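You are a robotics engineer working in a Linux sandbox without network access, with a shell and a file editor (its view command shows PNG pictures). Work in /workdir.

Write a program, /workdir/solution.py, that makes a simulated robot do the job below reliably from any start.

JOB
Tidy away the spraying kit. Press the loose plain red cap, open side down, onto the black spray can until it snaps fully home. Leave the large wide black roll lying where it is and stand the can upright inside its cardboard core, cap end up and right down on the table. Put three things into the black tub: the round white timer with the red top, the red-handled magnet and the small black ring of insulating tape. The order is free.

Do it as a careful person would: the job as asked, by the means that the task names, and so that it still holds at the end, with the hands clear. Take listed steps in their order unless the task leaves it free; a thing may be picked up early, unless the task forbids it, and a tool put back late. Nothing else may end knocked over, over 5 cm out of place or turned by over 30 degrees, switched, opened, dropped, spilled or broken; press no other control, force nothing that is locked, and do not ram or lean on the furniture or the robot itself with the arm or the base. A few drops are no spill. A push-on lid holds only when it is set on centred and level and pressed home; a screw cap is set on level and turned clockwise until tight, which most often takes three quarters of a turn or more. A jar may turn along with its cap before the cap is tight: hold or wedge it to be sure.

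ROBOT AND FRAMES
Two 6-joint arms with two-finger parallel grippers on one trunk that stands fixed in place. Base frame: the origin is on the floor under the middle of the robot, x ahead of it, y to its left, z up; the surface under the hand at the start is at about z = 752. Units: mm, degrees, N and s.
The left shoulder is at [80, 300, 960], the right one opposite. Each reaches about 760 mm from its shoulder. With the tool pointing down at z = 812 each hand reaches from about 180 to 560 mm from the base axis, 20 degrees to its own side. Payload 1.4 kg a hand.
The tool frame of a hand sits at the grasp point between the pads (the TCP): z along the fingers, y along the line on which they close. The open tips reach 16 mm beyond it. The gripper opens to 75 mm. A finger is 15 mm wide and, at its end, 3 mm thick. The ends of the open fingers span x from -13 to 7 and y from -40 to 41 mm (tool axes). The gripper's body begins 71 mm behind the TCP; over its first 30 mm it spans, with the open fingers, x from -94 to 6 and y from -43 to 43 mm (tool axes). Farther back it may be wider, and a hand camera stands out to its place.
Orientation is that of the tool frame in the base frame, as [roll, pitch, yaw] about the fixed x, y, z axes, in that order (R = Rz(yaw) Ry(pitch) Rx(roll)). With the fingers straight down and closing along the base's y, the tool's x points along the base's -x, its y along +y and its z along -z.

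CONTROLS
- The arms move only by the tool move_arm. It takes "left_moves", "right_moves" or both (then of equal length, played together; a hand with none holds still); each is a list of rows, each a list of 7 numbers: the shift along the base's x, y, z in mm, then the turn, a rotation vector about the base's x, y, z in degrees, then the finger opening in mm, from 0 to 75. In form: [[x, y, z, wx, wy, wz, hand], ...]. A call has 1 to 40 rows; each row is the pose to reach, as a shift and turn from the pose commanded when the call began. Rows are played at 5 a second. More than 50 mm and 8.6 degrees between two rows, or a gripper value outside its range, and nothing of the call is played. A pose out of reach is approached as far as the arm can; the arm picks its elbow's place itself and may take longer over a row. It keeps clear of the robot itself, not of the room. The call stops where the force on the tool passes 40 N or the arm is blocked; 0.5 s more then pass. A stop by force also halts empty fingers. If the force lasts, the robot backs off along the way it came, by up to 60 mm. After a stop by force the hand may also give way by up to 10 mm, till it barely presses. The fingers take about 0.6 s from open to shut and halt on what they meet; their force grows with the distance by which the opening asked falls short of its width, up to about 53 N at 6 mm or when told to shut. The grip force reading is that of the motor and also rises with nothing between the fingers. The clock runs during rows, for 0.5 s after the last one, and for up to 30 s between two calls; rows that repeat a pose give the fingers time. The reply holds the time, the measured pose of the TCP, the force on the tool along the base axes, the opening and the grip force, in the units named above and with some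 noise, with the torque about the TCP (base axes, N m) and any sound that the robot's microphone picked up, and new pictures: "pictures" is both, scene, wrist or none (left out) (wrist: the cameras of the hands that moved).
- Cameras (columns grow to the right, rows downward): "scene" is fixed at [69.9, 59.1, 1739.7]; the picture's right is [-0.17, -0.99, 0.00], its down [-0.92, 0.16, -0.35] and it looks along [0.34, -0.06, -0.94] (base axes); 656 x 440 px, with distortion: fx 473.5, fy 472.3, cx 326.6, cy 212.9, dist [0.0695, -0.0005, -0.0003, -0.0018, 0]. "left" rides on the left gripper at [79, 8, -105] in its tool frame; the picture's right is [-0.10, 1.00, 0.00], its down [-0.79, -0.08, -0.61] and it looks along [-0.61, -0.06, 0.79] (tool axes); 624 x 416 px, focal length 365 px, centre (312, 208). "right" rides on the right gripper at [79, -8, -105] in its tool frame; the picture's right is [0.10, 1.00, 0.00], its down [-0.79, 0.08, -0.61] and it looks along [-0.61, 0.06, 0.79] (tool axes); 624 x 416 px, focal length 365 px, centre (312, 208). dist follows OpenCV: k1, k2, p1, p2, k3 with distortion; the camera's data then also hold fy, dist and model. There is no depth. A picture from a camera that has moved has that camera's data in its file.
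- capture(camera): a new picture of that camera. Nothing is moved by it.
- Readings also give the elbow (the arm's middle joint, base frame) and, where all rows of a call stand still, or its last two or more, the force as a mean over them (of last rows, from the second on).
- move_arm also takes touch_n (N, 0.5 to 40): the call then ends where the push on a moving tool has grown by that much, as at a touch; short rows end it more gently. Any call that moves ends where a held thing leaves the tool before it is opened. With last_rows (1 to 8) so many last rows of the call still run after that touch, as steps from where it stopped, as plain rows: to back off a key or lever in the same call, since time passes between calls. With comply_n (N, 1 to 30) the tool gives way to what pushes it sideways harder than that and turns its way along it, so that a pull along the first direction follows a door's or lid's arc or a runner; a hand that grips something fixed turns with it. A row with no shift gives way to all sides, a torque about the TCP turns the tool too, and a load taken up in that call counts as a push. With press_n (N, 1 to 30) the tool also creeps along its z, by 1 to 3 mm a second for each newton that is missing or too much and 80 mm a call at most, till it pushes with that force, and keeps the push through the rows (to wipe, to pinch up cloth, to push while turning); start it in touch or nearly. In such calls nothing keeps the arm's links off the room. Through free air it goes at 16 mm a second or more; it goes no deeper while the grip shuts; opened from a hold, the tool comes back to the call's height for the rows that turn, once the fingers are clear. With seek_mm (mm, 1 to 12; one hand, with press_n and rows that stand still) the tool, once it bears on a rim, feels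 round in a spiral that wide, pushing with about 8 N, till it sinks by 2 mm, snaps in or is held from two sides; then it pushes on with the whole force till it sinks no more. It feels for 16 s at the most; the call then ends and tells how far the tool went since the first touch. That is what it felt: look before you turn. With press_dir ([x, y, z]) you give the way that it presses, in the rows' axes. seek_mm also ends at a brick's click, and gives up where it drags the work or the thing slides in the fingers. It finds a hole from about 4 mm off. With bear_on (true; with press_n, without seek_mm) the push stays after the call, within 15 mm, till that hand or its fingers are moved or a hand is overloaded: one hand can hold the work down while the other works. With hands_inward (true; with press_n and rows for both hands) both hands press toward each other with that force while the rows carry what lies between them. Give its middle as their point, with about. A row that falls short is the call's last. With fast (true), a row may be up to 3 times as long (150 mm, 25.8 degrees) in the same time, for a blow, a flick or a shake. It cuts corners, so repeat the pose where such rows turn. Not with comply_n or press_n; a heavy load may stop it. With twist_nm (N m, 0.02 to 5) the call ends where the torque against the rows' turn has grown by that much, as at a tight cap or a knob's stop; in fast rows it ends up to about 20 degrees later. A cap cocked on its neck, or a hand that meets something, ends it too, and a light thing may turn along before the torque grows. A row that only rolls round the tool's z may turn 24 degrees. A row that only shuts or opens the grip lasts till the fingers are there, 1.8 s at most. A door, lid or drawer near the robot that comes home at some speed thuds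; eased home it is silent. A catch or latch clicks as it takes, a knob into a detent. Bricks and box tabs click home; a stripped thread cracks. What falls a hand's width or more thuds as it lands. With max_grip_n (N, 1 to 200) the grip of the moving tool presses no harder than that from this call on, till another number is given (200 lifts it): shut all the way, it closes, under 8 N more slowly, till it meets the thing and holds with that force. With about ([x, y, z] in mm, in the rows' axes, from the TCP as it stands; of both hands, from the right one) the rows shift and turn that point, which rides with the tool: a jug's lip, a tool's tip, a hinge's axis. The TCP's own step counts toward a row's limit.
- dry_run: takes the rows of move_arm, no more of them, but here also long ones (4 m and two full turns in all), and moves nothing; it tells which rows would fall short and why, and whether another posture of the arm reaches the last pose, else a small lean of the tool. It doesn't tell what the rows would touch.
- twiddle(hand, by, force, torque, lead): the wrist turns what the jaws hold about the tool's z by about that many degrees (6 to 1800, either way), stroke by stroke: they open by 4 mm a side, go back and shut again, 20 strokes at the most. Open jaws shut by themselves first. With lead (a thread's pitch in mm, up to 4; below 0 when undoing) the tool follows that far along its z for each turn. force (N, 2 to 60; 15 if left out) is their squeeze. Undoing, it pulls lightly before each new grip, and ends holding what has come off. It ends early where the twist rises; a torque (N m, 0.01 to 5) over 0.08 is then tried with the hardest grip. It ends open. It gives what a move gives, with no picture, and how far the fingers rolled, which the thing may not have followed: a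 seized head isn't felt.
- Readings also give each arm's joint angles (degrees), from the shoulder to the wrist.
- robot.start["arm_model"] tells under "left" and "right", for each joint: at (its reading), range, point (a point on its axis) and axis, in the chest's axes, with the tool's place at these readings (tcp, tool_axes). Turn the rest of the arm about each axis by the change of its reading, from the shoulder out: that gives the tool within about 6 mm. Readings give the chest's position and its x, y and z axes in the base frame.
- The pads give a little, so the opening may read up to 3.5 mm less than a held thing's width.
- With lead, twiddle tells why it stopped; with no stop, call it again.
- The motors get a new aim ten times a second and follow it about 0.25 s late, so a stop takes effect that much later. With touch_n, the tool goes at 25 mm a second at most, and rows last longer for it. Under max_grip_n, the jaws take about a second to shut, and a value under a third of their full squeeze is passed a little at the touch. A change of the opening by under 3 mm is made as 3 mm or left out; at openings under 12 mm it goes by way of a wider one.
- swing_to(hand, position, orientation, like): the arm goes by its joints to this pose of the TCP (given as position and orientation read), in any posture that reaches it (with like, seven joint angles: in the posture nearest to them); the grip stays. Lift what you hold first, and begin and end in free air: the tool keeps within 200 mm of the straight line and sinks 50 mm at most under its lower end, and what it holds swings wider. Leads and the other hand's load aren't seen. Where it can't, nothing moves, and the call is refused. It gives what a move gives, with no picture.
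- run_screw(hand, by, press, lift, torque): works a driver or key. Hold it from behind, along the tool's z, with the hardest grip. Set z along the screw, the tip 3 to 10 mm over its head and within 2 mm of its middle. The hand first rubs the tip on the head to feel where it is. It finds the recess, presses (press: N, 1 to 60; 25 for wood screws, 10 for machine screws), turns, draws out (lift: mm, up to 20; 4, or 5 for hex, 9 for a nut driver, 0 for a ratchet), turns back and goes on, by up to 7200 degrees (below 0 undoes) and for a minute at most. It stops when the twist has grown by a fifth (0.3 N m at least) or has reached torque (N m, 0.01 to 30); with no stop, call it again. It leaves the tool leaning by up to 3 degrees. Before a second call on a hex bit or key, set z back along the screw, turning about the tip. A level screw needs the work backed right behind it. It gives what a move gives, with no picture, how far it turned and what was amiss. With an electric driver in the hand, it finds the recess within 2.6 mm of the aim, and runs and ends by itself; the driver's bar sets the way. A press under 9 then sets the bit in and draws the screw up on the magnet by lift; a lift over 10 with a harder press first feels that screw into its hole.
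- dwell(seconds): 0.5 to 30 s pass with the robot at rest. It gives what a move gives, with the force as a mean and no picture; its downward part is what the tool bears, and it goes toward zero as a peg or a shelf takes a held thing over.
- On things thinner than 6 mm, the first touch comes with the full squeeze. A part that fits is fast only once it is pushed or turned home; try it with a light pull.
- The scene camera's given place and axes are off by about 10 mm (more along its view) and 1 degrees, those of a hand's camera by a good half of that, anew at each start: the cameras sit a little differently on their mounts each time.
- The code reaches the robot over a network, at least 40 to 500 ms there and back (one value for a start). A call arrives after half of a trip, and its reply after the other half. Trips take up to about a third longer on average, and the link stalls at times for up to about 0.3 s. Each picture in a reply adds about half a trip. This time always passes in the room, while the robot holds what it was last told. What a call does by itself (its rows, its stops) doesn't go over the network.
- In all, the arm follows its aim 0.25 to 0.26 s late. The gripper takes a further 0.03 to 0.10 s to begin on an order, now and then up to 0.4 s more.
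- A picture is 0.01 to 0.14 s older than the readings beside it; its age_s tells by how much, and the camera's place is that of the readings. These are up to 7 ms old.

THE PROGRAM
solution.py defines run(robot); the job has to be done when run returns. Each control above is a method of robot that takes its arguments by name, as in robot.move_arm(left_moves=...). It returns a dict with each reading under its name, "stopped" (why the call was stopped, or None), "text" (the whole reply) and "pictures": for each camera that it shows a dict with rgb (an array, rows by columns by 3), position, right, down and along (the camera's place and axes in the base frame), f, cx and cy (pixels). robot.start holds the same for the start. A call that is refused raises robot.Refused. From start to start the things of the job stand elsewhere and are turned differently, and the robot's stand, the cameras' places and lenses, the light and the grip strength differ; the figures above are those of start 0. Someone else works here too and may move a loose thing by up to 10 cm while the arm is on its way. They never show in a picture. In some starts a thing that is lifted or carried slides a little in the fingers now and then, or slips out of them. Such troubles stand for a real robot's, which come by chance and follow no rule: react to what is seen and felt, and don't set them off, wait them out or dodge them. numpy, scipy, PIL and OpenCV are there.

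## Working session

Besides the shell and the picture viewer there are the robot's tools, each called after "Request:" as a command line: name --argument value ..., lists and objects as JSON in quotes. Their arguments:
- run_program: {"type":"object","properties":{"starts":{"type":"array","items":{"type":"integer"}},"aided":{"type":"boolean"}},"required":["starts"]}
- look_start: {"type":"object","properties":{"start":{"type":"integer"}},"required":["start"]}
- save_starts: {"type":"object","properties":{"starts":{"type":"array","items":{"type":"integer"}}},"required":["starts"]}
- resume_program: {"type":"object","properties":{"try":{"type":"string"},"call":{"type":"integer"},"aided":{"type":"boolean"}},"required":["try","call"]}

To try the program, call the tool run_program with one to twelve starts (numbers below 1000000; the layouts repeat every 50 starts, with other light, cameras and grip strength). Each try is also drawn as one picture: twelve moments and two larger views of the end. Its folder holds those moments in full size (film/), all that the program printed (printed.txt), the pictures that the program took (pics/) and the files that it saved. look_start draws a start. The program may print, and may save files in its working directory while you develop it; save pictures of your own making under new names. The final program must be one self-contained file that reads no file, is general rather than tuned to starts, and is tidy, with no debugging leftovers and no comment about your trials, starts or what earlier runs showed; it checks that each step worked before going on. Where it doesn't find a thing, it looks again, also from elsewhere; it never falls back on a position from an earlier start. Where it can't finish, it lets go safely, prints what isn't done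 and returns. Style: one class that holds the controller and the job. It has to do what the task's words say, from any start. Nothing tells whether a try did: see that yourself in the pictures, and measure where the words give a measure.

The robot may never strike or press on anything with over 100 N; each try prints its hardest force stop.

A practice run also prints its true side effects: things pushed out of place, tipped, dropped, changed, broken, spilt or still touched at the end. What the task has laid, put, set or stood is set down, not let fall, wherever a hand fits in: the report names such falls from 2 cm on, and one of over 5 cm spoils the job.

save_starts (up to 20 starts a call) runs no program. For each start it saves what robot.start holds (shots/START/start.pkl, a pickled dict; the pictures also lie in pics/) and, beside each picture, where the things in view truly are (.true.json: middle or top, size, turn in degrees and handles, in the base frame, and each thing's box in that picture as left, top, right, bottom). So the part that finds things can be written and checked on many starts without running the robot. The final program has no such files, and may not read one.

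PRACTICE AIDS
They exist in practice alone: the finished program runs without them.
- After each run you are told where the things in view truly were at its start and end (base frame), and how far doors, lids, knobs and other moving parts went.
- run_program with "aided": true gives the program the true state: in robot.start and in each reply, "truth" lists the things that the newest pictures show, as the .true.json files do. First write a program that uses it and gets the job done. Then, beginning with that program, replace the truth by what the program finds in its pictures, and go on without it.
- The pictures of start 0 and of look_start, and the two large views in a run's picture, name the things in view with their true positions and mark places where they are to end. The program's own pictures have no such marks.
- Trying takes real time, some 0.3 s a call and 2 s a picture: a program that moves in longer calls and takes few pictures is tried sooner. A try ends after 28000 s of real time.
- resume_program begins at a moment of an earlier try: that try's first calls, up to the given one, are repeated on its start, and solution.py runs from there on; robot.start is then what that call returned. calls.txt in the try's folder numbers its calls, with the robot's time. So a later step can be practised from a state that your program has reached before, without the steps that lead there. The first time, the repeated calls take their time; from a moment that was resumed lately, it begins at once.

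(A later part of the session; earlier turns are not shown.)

```bash
cd /workdir; cat build.sh; wc -l src/*.py; ls tmp runs
```

```text
#!/bin/bash
# build.sh [extra files]: concatenates the parts into solution.py
cd /workdir; cat src/p1.py src/p2.py src/p3.py "$@" > solution.py; python -c "import solution"
   93 src/dbg.py
  563 src/p1.py
  460 src/p2.py
  507 src/p3.py
   30 src/x_servo.py
 1653 total
runs:
003_start0
004_start16
004_start3
004_start8
005_start1
006_start0
007_start0
007_start2
008_start2
009_start0
010_start0

tmp:
a.txt
b.txt
finger.pkl
fric.py
l.txt
lag.py
log.txt
m.png
m1.png
m2.png
map0.png
map1.png
map10.png
map11.png
map12.png
map13.png
map14.png
map15.png
map16.png
map17.png
map18.png
map19.png
map2.png
map20.png
map21.png
map22.png
map23.png
map24.png
map25.png
map26.png
map27.png
map28.png
map29.png
map3.png
map30.png
map31.png
map32.png
map33.png
map34.png
map35.png
map36.png
map37.png
map38.png
map39.png
map4.png
map5.png
map6.png
map7.png
map8.png
map9.png
mont.py
ov.py
states
sub.py
t_can.py
t_cap.py
t_est.py
t_est2.py
t_flow.py
t_plan.py
t_scene.py
t_tub.py
top.py
truth.py
views.pkl
zoom.py
```

```bash
cd /workdir; cat src/p1.py
```

```text
"""Tidy away the spraying kit.

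The things are found by fitting their outlines to the pictures. The same fits tell how far the
cameras and hands are from where the robot reads them. Each move is planned against a model of the
hands and the things, and is checked in a new picture afterwards.

Units are mm, degrees and N. A pose is a 4 x 4 matrix, and a thing's origin is the middle of its foot.
"""

import itertools
import math
from collections import Counter
from types import SimpleNamespace as Record

import cv2
import numpy as np

TABLE = 750.0
SIDE = {"left": 1, "right": -1}


# ---------------------------------------------------------------------------------------- poses

def pose(position=(0, 0, 0), turn=(0, 0, 0)):
    """The pose with this position and rotation vector."""
    result = np.eye(4)
    result[:3, :3] = cv2.Rodrigues(np.radians(np.asarray(turn, float)))[0]
    result[:3, 3] = position
    return result


def nudge(six):
    return pose(six[:3], six[3:])


def parts(frame):
    """Position and rotation vector of a pose: the reverse of nudge."""
    return np.concatenate([frame[:3, 3], np.degrees(cv2.Rodrigues(frame[:3, :3])[0][:, 0])])


def inverse(frame):
    result = np.eye(4)
    result[:3, :3] = frame[:3, :3].T
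    result[:3, 3] = -frame[:3, 3] @ frame[:3, :3]
    return result


def carry(frame, points):
    return points @ frame[:3, :3].T + frame[:3, 3]


def shifted(frame, shift):
    result = frame.copy()
    result[:3, 3] += shift
    return result


def raised(frame, height):
    return shifted(frame, (0, 0, height))


def yawed(position, yaw):
    return pose(position, (0, 0, yaw))


def yaw_of(frame):
    """The heading of a pose, read from its y axis."""
    return math.degrees(math.atan2(-frame[0, 1], frame[1, 1]))


def leaning(position, heading, tilt):
    """A tool pose whose fingers close level and lean from straight down toward the heading."""
    return yawed(position, heading) @ pose(turn=(0, 180 - tilt, 0))


def apart(one, other):
    return float(np.linalg.norm(one[:3, 3] - other[:3, 3]))


def adjoint(frame):
    """Turns a nudge in the axes of frame into the same nudge in its parent's axes."""
    rotation = frame[:3, :3]
    lever = np.cross(frame[:3, 3], rotation.T).T * math.pi / 180
    return np.block([[rotation, lever], [np.zeros((3, 3)), rotation]])


def tidy_pose(position, axes):
    """The pose nearest to three rounded axes."""
    left, _, right = np.linalg.svd(np.array(axes, float).T)
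    result = pose(position)
    result[:3, :3] = left @ right
    return result


# ----------------------------------------------------------------------------------------- arms

LINKS = np.array([(60, 0, 960), (20, 0, 0), (0, 0, 264), (-60, 0, 245), (0, 0, 74), (0, 0, 0)], float)
REST = np.array([0, 0, 0, 0, 90, 0])
TOOL = np.array([43.9, 0, 166.4])
JOINT_LOW = np.array([-148, -88, 14, -88, 2, -118])
JOINT_HIGH = np.array([173, 118, 175, 88, 178, 118])

# What lies between an arm's readings and the truth: joint offsets, sag of joints 2 to 5 for each
# 100 mm of overhang, a nudge of the arm's foot and a shift of the tool.
ARM_MEAN = np.array([0, 0, 0, 0, 0, 0, 0.05, 0, 0.3, 0.3, 0, 0, 0, 0, -0.8, 0, 0, 0, 0])
ARM_SPREAD = np.array([0.8, 0.6, 0.6, 3, 3, 3, 0.15, 0.15, 0.3, 0.3, 10, 10, 10, 0.3, 0.4, 0.1, 1.5, 1.5, 1.5])


def joint_axes(hand):
    side = SIDE[hand]
    return np.array([(0, 0, -side), (0, 1, 0), (0, 1, 0), (0, 1, 0), (-side, 0, 0), (0, 0, -side)], float)


def arm_foot(hand):
    return np.array([60, 300.0 * SIDE[hand], 960])


def bearing(hand, point):
    """The heading from an arm's foot to a point."""
    x, y = point[:2] - arm_foot(hand)[:2]
    return math.degrees(math.atan2(y, x))


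def joint_frames(hand, joints):
    """The frames of the six joints and, last, that of the tool."""
    frames = [pose((0, 300 * SIDE[hand], 0))]
    for link, axis, angle in zip(LINKS, joint_axes(hand), joints - REST):
        frames.append(frames[-1] @ pose(link, axis * angle))
    return frames[1:] + [frames[-1] @ pose(TOOL)]


def solve_joints(hand, tool):
    """The joint angles for a tool pose, elbow up. Out of reach, the elbow gets a value below its range."""
    side = SIDE[hand]
    x, y, z = tool[:3, 3] - tool[:3, :3] @ TOOL - arm_foot(hand)
    swing = math.atan2(y, x)
    cos, sin = math.cos(swing), math.sin(swing)
    ahead, across, up = np.array([(cos, sin, 0), (-sin, cos, 0), (0, 0, 1)]) @ tool[:3, :3]
    pitch = math.atan2(ahead[2], up[2]) % math.tau
    sway, roll = math.asin(max(-1, min(1, -across[2]))), math.atan2(across[0], across[1])
    out, height = math.hypot(x, y) - 20 - 74 * math.sin(pitch), z - 74 * math.cos(pitch)
    upper, fore = 264, math.hypot(60, 245)
    cosine = (out ** 2 + height ** 2 - upper ** 2 - fore ** 2) / (2 * upper * fore)
    bend = math.acos(max(-1, cosine)) if cosine <= 1 else 1 - cosine
    shoulder = math.atan2(out, height) - math.atan2(fore * math.sin(bend), upper + fore * math.cos(bend))
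    elbow = bend + math.atan2(60, 245)
    return np.degrees([-side * swing, shoulder, elbow, pitch - shoulder - elbow,
                       math.pi / 2 - side * sway, -side * roll])


def joint_room(joints):
    """How far the joints are from the ends of their ranges."""
    return float(min((joints - JOINT_LOW).min(), (JOINT_HIGH - joints).min()))


def overhangs(joints):
    """How far the arm's weight hangs out from joints 2 to 5, in units of 100 mm."""
    _, shoulder, elbow, wrist, sway, _ = np.radians(joints)
    pitch = shoulder + elbow + wrist
    hand_out = (74 + 70 * math.sin(sway)) * math.sin(pitch)
    fore_out = hand_out + 245 * math.sin(shoulder + elbow) - 60 * math.cos(shoulder + elbow)
    return np.array([fore_out + 264 * math.sin(shoulder), fore_out, hand_out, -70 * math.cos(sway) * math.cos(pitch)]) / 100


def joint_errors(joints, errors):
    """Offset and sag of each joint in this posture."""
    return errors[:6] + np.concatenate([[0], errors[6:10] * overhangs(joints), [0]])


def joint_stick(joints):
    """How far friction holds each joint back from its aim."""
    return np.array([0.22, *np.maximum(0.15 * overhangs(joints)[:2], 0.3), 0.27, 0.25, 0.25])


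def foot_error(hand, errors):
    return pose(arm_foot(hand)) @ nudge(errors[10:16]) @ pose(-arm_foot(hand))


def true_tool(hand, joints, errors):
    """Where the tool is when the joints read these angles."""
    tool = joint_frames(hand, joints + joint_errors(joints, errors))[-1]
    return foot_error(hand, errors) @ tool @ pose(errors[16:])


def read_joints(hand, tool, errors):
    """What the joints read when the tool is at this pose."""
    joints = solve_joints(hand, inverse(foot_error(hand, errors)) @ tool @ pose(-errors[16:]))
    return joints - joint_errors(joints - errors[:6], errors)


# --------------------------------------------------------------------------------------- shapes

# An edge is known by what lies on its inner side. A faint one helps a fit, but need not show.
RED, DARK, LIGHT, WHITE, ANY, FAINT, NONE = range(7)


def make_shape(profile, core=(0, 0), gap=3.0):
    """A profile of (radius, height, outline up to the next point, ring edge) swept round a rectangle."""
    table = np.array(profile, float)
    corners = table[:, :2]
    radius, height = corners.max(0)
    solid = np.zeros((680, 240), np.uint8)
    closed = corners if corners[-1, 1] == 0 else np.vstack([corners, (0, 0)])
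    cv2.fillPoly(solid, [np.round((closed + (0, 60)) * 2).astype(np.int32)], 1)
    shadow = np.maximum.accumulate(solid[::-1])[::-1]

    def distances(mask):
        outside, inside = (cv2.distanceTransform(m, cv2.DIST_L2, cv2.DIST_MASK_PRECISE) for m in (1 - mask, mask))
        return (outside - inside) / 2

    count = 4 * max(4, round(math.pi * radius / 2 / gap))
    angles = (np.arange(count) + 0.5) * math.tau / count
    normals = np.column_stack([np.cos(angles), np.sin(angles)])
    centres = np.sign(normals) * core
    for axis, sign in itertools.product((0, 1), (-1, 1)):
        normal, along = np.eye(2)[axis] * sign, np.eye(2)[1 - axis]
        steps = np.linspace(-1, 1, int(2 * core[1 - axis] / gap))[:, None]
        centres = np.vstack([centres, (normal + steps * along) * core])
        normals = np.vstack([normals, normal + 0 * steps])
    shape = Record(corners=corners, outlines=table[:, 2].astype(int), rings=table[:, 3].astype(int),
                   core=np.array(core, float), gap=gap, radius=radius, height=height, arc=count,
                   centres=centres, normals=normals, solid=distances(solid), shadow=distances(shadow),
                   reach=radius + math.hypot(*core))
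    levels = np.linspace(0, height, int(height / 16) + 2)
    widths = [(solid[int(2 * level) + 120 - (level > 0)].nonzero()[0].max()) / 2 for level in levels]
    shape.skin = np.vstack([ring_points(shape, width, level)[::3] for width, level in zip(widths, levels)])
    return shape


def ring_points(shape, radius, height):
    return np.column_stack([shape.centres + shape.normals * radius, np.full(len(shape.normals), height)])


def distance(shape, field, points):
    """Signed distance from points, in the shape's axes, to its solid or to its shadow from above."""
    x = np.maximum(np.abs(points[..., 0]) - shape.core[0], 0)
    y = np.maximum(np.abs(points[..., 1]) - shape.core[1], 0)
    column = np.minimum(2 * np.sqrt(x * x + y * y), field.shape[1] - 1)
    row = np.clip(2 * points[..., 2] + 120, 0, field.shape[0] - 1)
    return field[row.astype(int), column.astype(int)]


def hides(shape, points, eye):
    """Which points the shape hides from the eye."""
    rays = eye - points
    lengths = np.linalg.norm(rays, axis=1, keepdims=True)
    rays = rays / lengths
    span = math.hypot(shape.height / 2, shape.reach)
    nearest = (((0, 0, shape.height / 2) - points) * rays).sum(1, keepdims=True)
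    first, last = np.maximum(nearest - span, 0.8), np.minimum(nearest + span, lengths)
    steps = first + np.maximum(last - first, 0) * np.linspace(0, 1, 70) ** 1.5
    return (distance(shape, shape.solid, points[:, None] + rays[:, None] * steps[..., None]) < -1.1).any(1)


def make_edges(groups):
    """Joins groups of (points, tangents, inward directions, kind)."""
    groups = [(p, np.broadcast_to(t, p.shape), np.broadcast_to(i, p.shape), np.full(len(p), k))
              for p, t, i, k in groups if k != NONE]
    return Record(**dict(zip(("points", "tangents", "inward", "kinds"), map(np.concatenate, zip(*groups)))))


def some_edges(edges, chosen):
    return Record(**{key: values[chosen] for key, values in vars(edges).items()})


def shape_edges(shape, eye):
    """The outline and the ring edges that a shape shows to an eye."""
    spans = np.diff(shape.corners, axis=0)
    lengths = np.linalg.norm(spans, axis=1)
    slopes = spans / lengths[:, None]
    eye_out = ((eye[:2] - shape.centres) * shape.normals).sum(1)
    facing = [rise * (eye_out - r) - run * (eye[2] - z) for (r, z), (run, rise) in zip(shape.corners, slopes)]
    nowhere = np.zeros(len(eye_out), bool)
    fronts = [nowhere] + [f > 0 for f in facing] + [nowhere]
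    normals = np.column_stack([shape.normals, 0 * eye_out])
    tangents, up = np.cross((0, 0, 1), normals), np.array([0, 0, 1])
    groups = []
    for i, (r, z) in enumerate(shape.corners):
        if r == 0:
            continue
        thinned = np.arange(len(normals)) % (1 if shape.core.any() else max(1, int(0.7 * shape.radius / r))) == 0
        before, after, onward = fronts[i], fronts[i + 1], slopes[i % len(slopes)]
        for chosen, kind, (run, rise) in ((before & ~after, shape.outlines[i - 1], -slopes[i - 1]),
                                          (after & ~before, shape.outlines[i], onward),
                                          (before & after, shape.rings[i], onward)):
            chosen = chosen & thinned
            groups.append((ring_points(shape, r, z)[chosen], tangents[chosen], normals[chosen] * run + up * rise, kind))
    for i, (run, rise) in enumerate(slopes):
        count = int(lengths[i] / shape.gap + 0.5)
        here, beside = facing[i][:shape.arc], np.roll(facing[i][:shape.arc], -1)
        for j in np.nonzero((here * beside < 0) & (rise > 0.05))[0]:
            share = here[j] / (here[j] - beside[j])
            normal = normals[j] * (1 - share) + normals[(j + 1) % shape.arc] * share
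            normal /= np.linalg.norm(normal)
            r, z = (shape.corners[i] + spans[i] * (np.arange(count)[:, None] + 0.5) / max(count, 1)).T
            points = np.append(shape.centres[j], 0) + np.outer(r, normal) + np.outer(z, up)
            groups.append((points, normal * run + up * rise, up * run - normal * rise, shape.outlines[i]))
    edges = make_edges(groups)
    shown = ~hides(shape, edges.points, eye)
    if shape.core.any():
        shown &= ~hides(shape, edges.points, 4 * edges.points - 3 * eye)
    return some_edges(edges, shown)


CAP_SEAT = 147.0
TUB_FLOOR = 3.0
CAP_PROFILE = [(32.1, 0, RED, RED), (31.7, 46.8, RED, NONE), (30.6, 49.5, RED, NONE), (28.2, 51, RED, NONE),
               (0, 51, RED, NONE)]
SHAPES = {
    "cap": make_shape(CAP_PROFILE),
    "can": make_shape([(31.8, 0, ANY, NONE), (32.2, 10, NONE, NONE), (32.2, 128, ANY, NONE), (32.2, 140.5, ANY, NONE), (31.3, 145.5, ANY, ANY),
                       (24.9, 158.1, ANY, NONE), (15.7, 164.4, NONE, NONE), (15.5, 167, NONE, NONE),
                       (7.4, 167, WHITE, WHITE), (7, 179, WHITE, NONE), (0, 179, WHITE, NONE)]),
    "capped can": make_shape([(31.8, 0, FAINT, NONE)] + [(r, CAP_SEAT + z, *kinds) for r, z, *kinds in CAP_PROFILE]),
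    "roll": make_shape([(57.05, 0, DARK, NONE), (57.05, 48, DARK, NONE), (41.2, 48, NONE, LIGHT),
                        (38.1, 48, NONE, NONE), (38.1, 0, NONE, NONE)]),
    "tape": make_shape([(30.65, 0, DARK, NONE), (30.65, 19, DARK, NONE), (20.6, 19, NONE, LIGHT),
                        (18.5, 19, NONE, NONE), (18.5, 0, NONE, NONE)]),
    "timer": make_shape([(31, 0, NONE, NONE), (31, 34, NONE, NONE), (30.5, 50.1, RED, RED), (27.8, 56.9, RED, NONE),
                         (19.9, 60.9, RED, NONE), (0, 62, RED, NONE)]),
    "magnet": make_shape([(20.6, 0, FAINT, NONE), (20.9, 9.5, FAINT, NONE), (6.7, 12.5, RED, RED), (6.5, 22.4, RED, NONE),
                          (11.4, 37, RED, NONE), (12.4, 62, RED, NONE), (8, 71, RED, NONE), (0, 71, RED, NONE)], gap=2),
    "tub": make_shape([(8.8, 0, DARK, NONE), (20.7, 79.3, DARK, NONE), (22.1, 80.1, DARK, NONE), (21.7, 85, DARK, NONE),
                       (17.5, 85, NONE, NONE), (6, TUB_FLOOR, NONE, NONE), (0, TUB_FLOOR, NONE, NONE)],
                      core=(67, 39.5), gap=5),
}


# ---------------------------------------------------------------------------------------- hands

def box(xs, ys, zs):
    return list(itertools.product(xs, ys, zs))


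def hand_pieces(hand, opening):
    """Convex pieces of the fingers and the gripper's body, in the tool's axes."""
    pieces = []
    for side in (-1, 1):
        finger = [[(6, 37.5, 16), (6, 40.5, 16), (-7, 37.5, 17), (6, 44.5, -9), (6, 37.5, -9), (-29, 38.3, -9)],
                  [(6, 44.5, -9), (6, 61, -49), (-29, 38.3, -9), (6, 38, -9)] + box((6, -82), (41, 61), (-68,))]
        if side < 0:
            finger += [box((6, -60), (0, 61), (-62.4, -70)), box((6, -60), (0, 32), (-62.4, -78))]
        pieces += [(np.array(piece) + (0, (opening - 75) / 2, 0)) * (1, side, 1) for piece in finger]
    pieces.append(np.array(box((-1, -90), (-43, 43), (-69, -90))))
    return [piece * (1, -SIDE[hand], 1) for piece in pieces]


def finger_edges(hand):
    """The edges that the open fingers show to their own camera."""
    lines = [((-1, 1), (6, 40.95, 12), (6, 44.3, -7), (0, -1, 0)),
             ((-1, 1), (6, 46.75, -15), (6, 58.85, -44), (0, -1, 0)),
             ((-1, 1), (-8.4, 37.2, 13), (-45.9, 39.4, -28), (0, 1, 0)),
             ((-1, 1), (6, 38.2, 16), (6, 38.7, 16), (0, 0, -1)),
             ((-1,), (6, 60.8, -55), (6, 60.8, -65), (0, -1, 0)),
             ((1,), (2.5, 60.8, -61.8), (-24, 60.8, -61.8), (0, -1, 0)),
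             ((-1,), (6, 25, -62.45), (6, 8, -62.45), (0, 0, -1)),
             ((1,), (-1.45, 2, -69), (-1.45, 16, -69), (0, 0, -1))]
    groups = []
    for sides, first, last, inward in lines:
        for side in sides:
            mirror = np.array([1, -side * SIDE[hand], 1])
            points = np.linspace(first, last, max(2, int(math.dist(first, last) / 2.5))) * mirror
            groups.append((points, (points[-1] - points[0]) / math.dist(first, last), inward * mirror, DARK))
    return make_edges(groups)


def camera_mount(hand):
    """The hand camera's pose in the tool's axes, as drawn."""
    side = SIDE[hand]
    axes = [(-0.098 * side, 0.995, 0), (-0.787, -0.077 * side, -0.612), (-0.609, -0.06 * side, 0.791)]
    return tidy_pose((79, 8 * side, -105), axes)


def hand_balls(hand, opening, mount):
    """Balls (x, y, z, radius) that cover the hand, its camera and its wrist, in the tool's axes."""
    balls = []
    for z in (15, 11, 6, 0, -7, -15, -24, -34, -44, -54, -62):
        far = np.interp(z, (-54, -43, -28, 13, 16), (-91, -62, -46, -8.4, -5))
        outer = np.interp(z, (-49, -9, 16), (61, 44.5, 40.5))
        for x in np.linspace(6, far, 2 + int((6 - far) / 9)):
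            thick = outer if z < -50 else np.interp(x, (far, 6), (max(40.5, outer - 10), outer))
            for y in [thick] + [37.5] * (z > -20 or x in (6, far)):
                balls += [(x, side * (y + (opening - 75) / 2), z, 0) for side in (-1, 1)]
    balls += [(*point, 9) for point in box(np.linspace(-3, -85, 7), np.linspace(-34, 34, 6), (-72,))]
    balls += [(-44, 0, z, 30) for z in range(-100, -200, -15)] + [(-44, 0, -240, 50), (-105, 0, -170, 45)]
    eye = carry(mount, np.array([0, 0, -12.0]))
    balls += [(*point, 6) for point in np.linspace((-15, 0, eye[2] - 5), eye - (0, 0, 5), 14)] + [(*eye, 18)]
    return np.array(balls)


# ------------------------------------------------------------------------------------- pictures

def make_picture(shot, shrink=1):
    """A camera's reply, made ready for fitting."""
    rgb = cv2.resize(np.asarray(shot["rgb"], np.float32), None, fx=1 / shrink, fy=1 / shrink, interpolation=cv2.INTER_AREA)
    white = np.percentile(rgb.mean(2), 90)
    rgb = rgb / white
    grey, redness = rgb.mean(2), rgb[..., 0] - rgb[..., 1:].max(2)
    red = (redness > 0.07) & (redness > 0.22 * rgb[..., 0])
    dark = (grey < 0.5) & (np.ptp(rgb, axis=2) < 0.06 + 0.25 * grey)
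    return Record(placed=tidy_pose(shot["position"], [shot["right"], shot["down"], shot["along"]]),
                  focal=np.array([shot["f"], shot.get("fy", shot["f"])]) / shrink, bend=shot.get("dist"),
                  centre=np.array([shot["cx"], shot["cy"]]) / shrink - 0.5, rgb=rgb, free=np.ones(grey.shape, bool),
                  layers=[(redness, red), (-grey, dark), (grey, None), (grey, grey > 0.65)] + [(grey, None)] * 2, slopes={})


def project(picture, points):
    """Pixels of points that are given in the camera's axes."""
    depth = np.maximum(points[..., 2], 1)
    x, y = np.clip(points[..., 0] / depth, -5, 5), np.clip(points[..., 1] / depth, -5, 5)
    if picture.bend is not None:
        k1, k2, p1, p2, k3 = picture.bend
        r2 = np.minimum(x * x + y * y, 2)
        scale = 1 + r2 * (k1 + r2 * (k2 + r2 * k3))
        x, y = (x * scale + 2 * p1 * x * y + p2 * (r2 + 2 * x * x), y * scale + p1 * (r2 + 2 * y * y) + 2 * p2 * x * y)
    return np.stack([x, y], -1) * picture.focal + picture.centre


def look_up(image, pixels):
    """An image's values at pixels; zero outside."""
    grid = pixels.reshape(-1, pixels.shape[-2], 2).astype(np.float32)
    return cv2.remap(image, grid, None, cv2.INTER_LINEAR).reshape(pixels.shape[:-1] + image.shape[2:])


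def in_view(picture, pixels):
    return look_up(picture.free.astype(np.float32), pixels) > 0.99


def cover(picture, points, grow):
    """The mask of the convex hull of points that are given in the camera's axes."""
    mask = np.zeros(picture.free.shape, np.uint8)
    hull = cv2.convexHull(np.round(project(picture, points)).astype(np.int32))
    cv2.fillConvexPoly(mask, hull, 1)
    cv2.polylines(mask, [hull], True, 1, max(1, int(2 * grow)))
    return mask > 0


def edge_pixels(picture, edges, placed):
    """Pixels and outward normals of the edges of a thing that is placed so before the camera."""
    pixels, along, inner = (project(picture, carry(placed, edges.points + 0.1 * step))
                            for step in (0, edges.tangents, edges.inward))
    normals = (along - pixels)[:, ::-1] * (-1, 1)
    normals /= np.maximum(np.linalg.norm(normals, axis=1, keepdims=True), 1e-9)
    return pixels, normals * np.where(((inner - pixels) * normals).sum(1) > 0, -1, 1)[:, None]


def contrast(picture, pixels, normals, kinds, blur):
    """The slope of each edge's own colour across it and along it, at pixels of shape (..., edges, 2)."""
    height = picture.free.shape[0]
    if blur not in picture.slopes:
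        stack = []
        for layer, coloured in picture.layers:
            smooth = cv2.GaussianBlur(layer, (0, 0), blur)
            weight = picture.free.astype(np.float32)
            if coloured is not None:
                weight *= cv2.dilate(coloured.astype(np.uint8), np.ones((5 + 2 * int(blur),) * 2))
            weight[[0, -1]] = 0
            stack.append(np.dstack([cv2.Sobel(smooth, -1, *order, scale=-1 / 8) * weight for order in ((1, 0), (0, 1))]))
        picture.slopes[blur] = np.vstack(stack)
    rows = np.clip(pixels[..., 1], 0, height - 1) + kinds * height
    slope = look_up(picture.slopes[blur], np.stack([pixels[..., 0], rows], -1))
    across = slope[..., 0] * normals[:, 0] + slope[..., 1] * normals[:, 1]
    along = np.abs(slope[..., 0] * normals[:, 1] - slope[..., 1] * normals[:, 0])
    return np.where(kinds >= ANY, np.abs(across), across), along


def evidence(picture, pixels, normals, kinds, blur, lenience=2.0):
    """From 0 to 1: how well the picture bears out these edges. With little lenience, every kind has to show."""
    across, along = contrast(picture, pixels, normals, kinds, blur)
    strength = np.maximum(across - 1.5 * along, 0) * math.hypot(blur, 1) * np.where(kinds == ANY, 0.6, 1)
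    members = (kinds[:, None] == np.unique(kinds)).astype(np.float32)
    counts = members.sum(0)
    means = strength / (strength + 0.02) @ members / counts
    weights = np.minimum(counts, 12) * np.where(np.unique(kinds) == FAINT, 0.15, 1)
    return np.exp(np.log(means + lenience) @ weights / weights.sum()) - lenience


def edge_offsets(picture, pixels, normals, kinds, reach):
    """How far out the nearest fitting step in colour lies from each pixel, and a weight for it."""
    steps = np.arange(-reach - 1, reach + 2)
    across, along = contrast(picture, pixels + normals * steps[:, None, None], normals, kinds, 0.7)
    middle = across[1:-1]
    peaks = (middle >= across[:-2]) & (middle >= across[2:]) & (middle > along[1:-1])
    best = (np.sqrt(np.abs(middle)) * peaks * np.exp(-0.6 * (steps[1:-1, None] / reach) ** 2)).argmax(0)
    each = np.arange(len(pixels))
    before, peak, after = (across[best + i, each] for i in range(3))
    fine = np.clip(0.5 * (before - after) / np.minimum(before - 2 * peak + after, -1e-9), -0.5, 0.5)
    return steps[best + 1] + fine, np.clip((peak - 0.008) / 0.03, 0, 1) * peaks[best, each]


def pixel_motion(picture, points, placed):
    """How the pixels of points move with a nudge of the thing."""
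    pixels = project(picture, carry(placed, points))
    return np.stack([(project(picture, carry(placed @ nudge(step), points)) - pixels) * 100
                     for step in np.eye(6) / 100], -1)


def rough_search(picture, edges, placed, covariance):
    """The nudge that brings the edges onto the picture's, sought along the two least certain ways."""
    pixels, normals = edge_pixels(picture, edges, placed)
    motion, root = pixel_motion(picture, edges.points, placed), np.linalg.cholesky(covariance)
    _, sizes, ways = np.linalg.svd((motion.mean(0) @ root))
    step = 1.5 if sizes[0] < 8 else 3
    ranges = [np.arange(-count, count + 1) * step / size for size in sizes for count in [int(3.3 * size / step)]]
    grid = np.stack(np.meshgrid(*ranges), -1).reshape(-1, 2)
    nudges = grid @ ways[:2] @ root.T
    moved = pixels + (nudges @ motion.reshape(-1, 6).T).reshape(len(nudges), -1, 2)
    scores = evidence(picture, moved, normals, edges.kinds, 1.2 if step < 2 else 2.4)
    return nudges[(scores - 0.008 * (grid ** 2).sum(1)).argmax()]


def fit_outline(picture, edges_at, expected, covariance):
    """Fits a thing's pose before the camera, from the expected one. None where too little of it is in view."""
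    edges = edges_at(expected)
    if len(edges.points) < 12:
        return None
    change, prior = rough_search(picture, edges, expected, covariance), np.linalg.inv(covariance)
    for reach in (7, 5, 3, 2, 2):
        placed = expected @ nudge(change)
        edges = edges_at(placed) if reach > 2 else edges
        if len(edges.points) < 12:
            return None
        pixels, normals = edge_pixels(picture, edges, placed)
        offsets, weights = edge_offsets(picture, pixels, normals, edges.kinds, reach)
        motion = (pixel_motion(picture, edges.points, placed) * normals[..., None]).sum(1)
        step = np.zeros(6)
        for _ in range(3):
            robust = weights / (1 + ((motion @ step - offsets) / (0.3 * reach)) ** 2) / (0.35 * reach) ** 2
            step = np.linalg.solve(motion.T @ (motion * robust[:, None]) + prior,
                                   motion.T @ (robust * offsets) - prior @ change)
        change = change + step
    # What all edges of one picture have in common is no better known for there being many of them.
    scale = picture.focal[0] / np.linalg.norm(placed[:3, 3])
    common = np.column_stack([motion * (0.4, 0.4, 0.4, 0.7, 0.7, 0.4), 0.8 * normals,
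                              np.full(len(offsets), math.hypot(0.3, 0.3 * scale))])
    trust = robust * min(1, 40 / len(offsets)) / (1 + (0.4 * scale) ** 2)
    system = np.column_stack([common, motion, motion @ step - offsets]) * np.sqrt(trust)[:, None]
    reduced = np.linalg.qr(np.vstack([system, np.eye(9, 16)]), mode="r")[9:15, 9:]
    placed = expected @ nudge(change)
    outline = *edge_pixels(picture, edges, placed), edges.kinds
    return Record(placed=placed, rows=reduced[:, :6], misfit=reduced[:, 6], edges=len(offsets),
                  swell=float(robust @ (offsets - motion @ step) / (robust.sum() + 1e-6)),
                  score=float(evidence(picture, *outline, 1.2)), strict=float(evidence(picture, *outline, 1.2, 0.1)))


def sweep(picture, camera, shape, rests, places):
    """For each place on the table, how well the picture shows the shape there, and in which rest pose."""
    to_camera = inverse(camera)
    scores = np.zeros((len(rests), len(places)))
    tile = 0.15 * np.linalg.norm(places.mean(0) - camera[:3, 3])
    _, tiles = np.unique(np.floor(places[:, :2] / tile), axis=0, return_inverse=True)
    for number in range(tiles.max() + 1):
        chosen = np.nonzero(tiles.ravel() == number)[0]
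        middle = places[chosen].mean(0)
        for i, rest in enumerate(rests):
            placed = to_camera @ shifted(rest, middle)
            edges = shape_edges(shape, inverse(placed)[:3, 3])
            strides = 1 + np.bincount(edges.kinds)[edges.kinds] // 36
            edges = some_edges(edges, np.arange(len(strides)) % strides == 0)
            points = carry(placed, edges.points) + ((places[chosen] - middle) @ camera[:3, :3])[:, None]
            normals = edge_pixels(picture, edges, placed)[1]
            scores[i, chosen] = evidence(picture, project(picture, points), normals, edges.kinds, 1.2, 0.1)
    return scores.max(0), scores.argmax(0)
```

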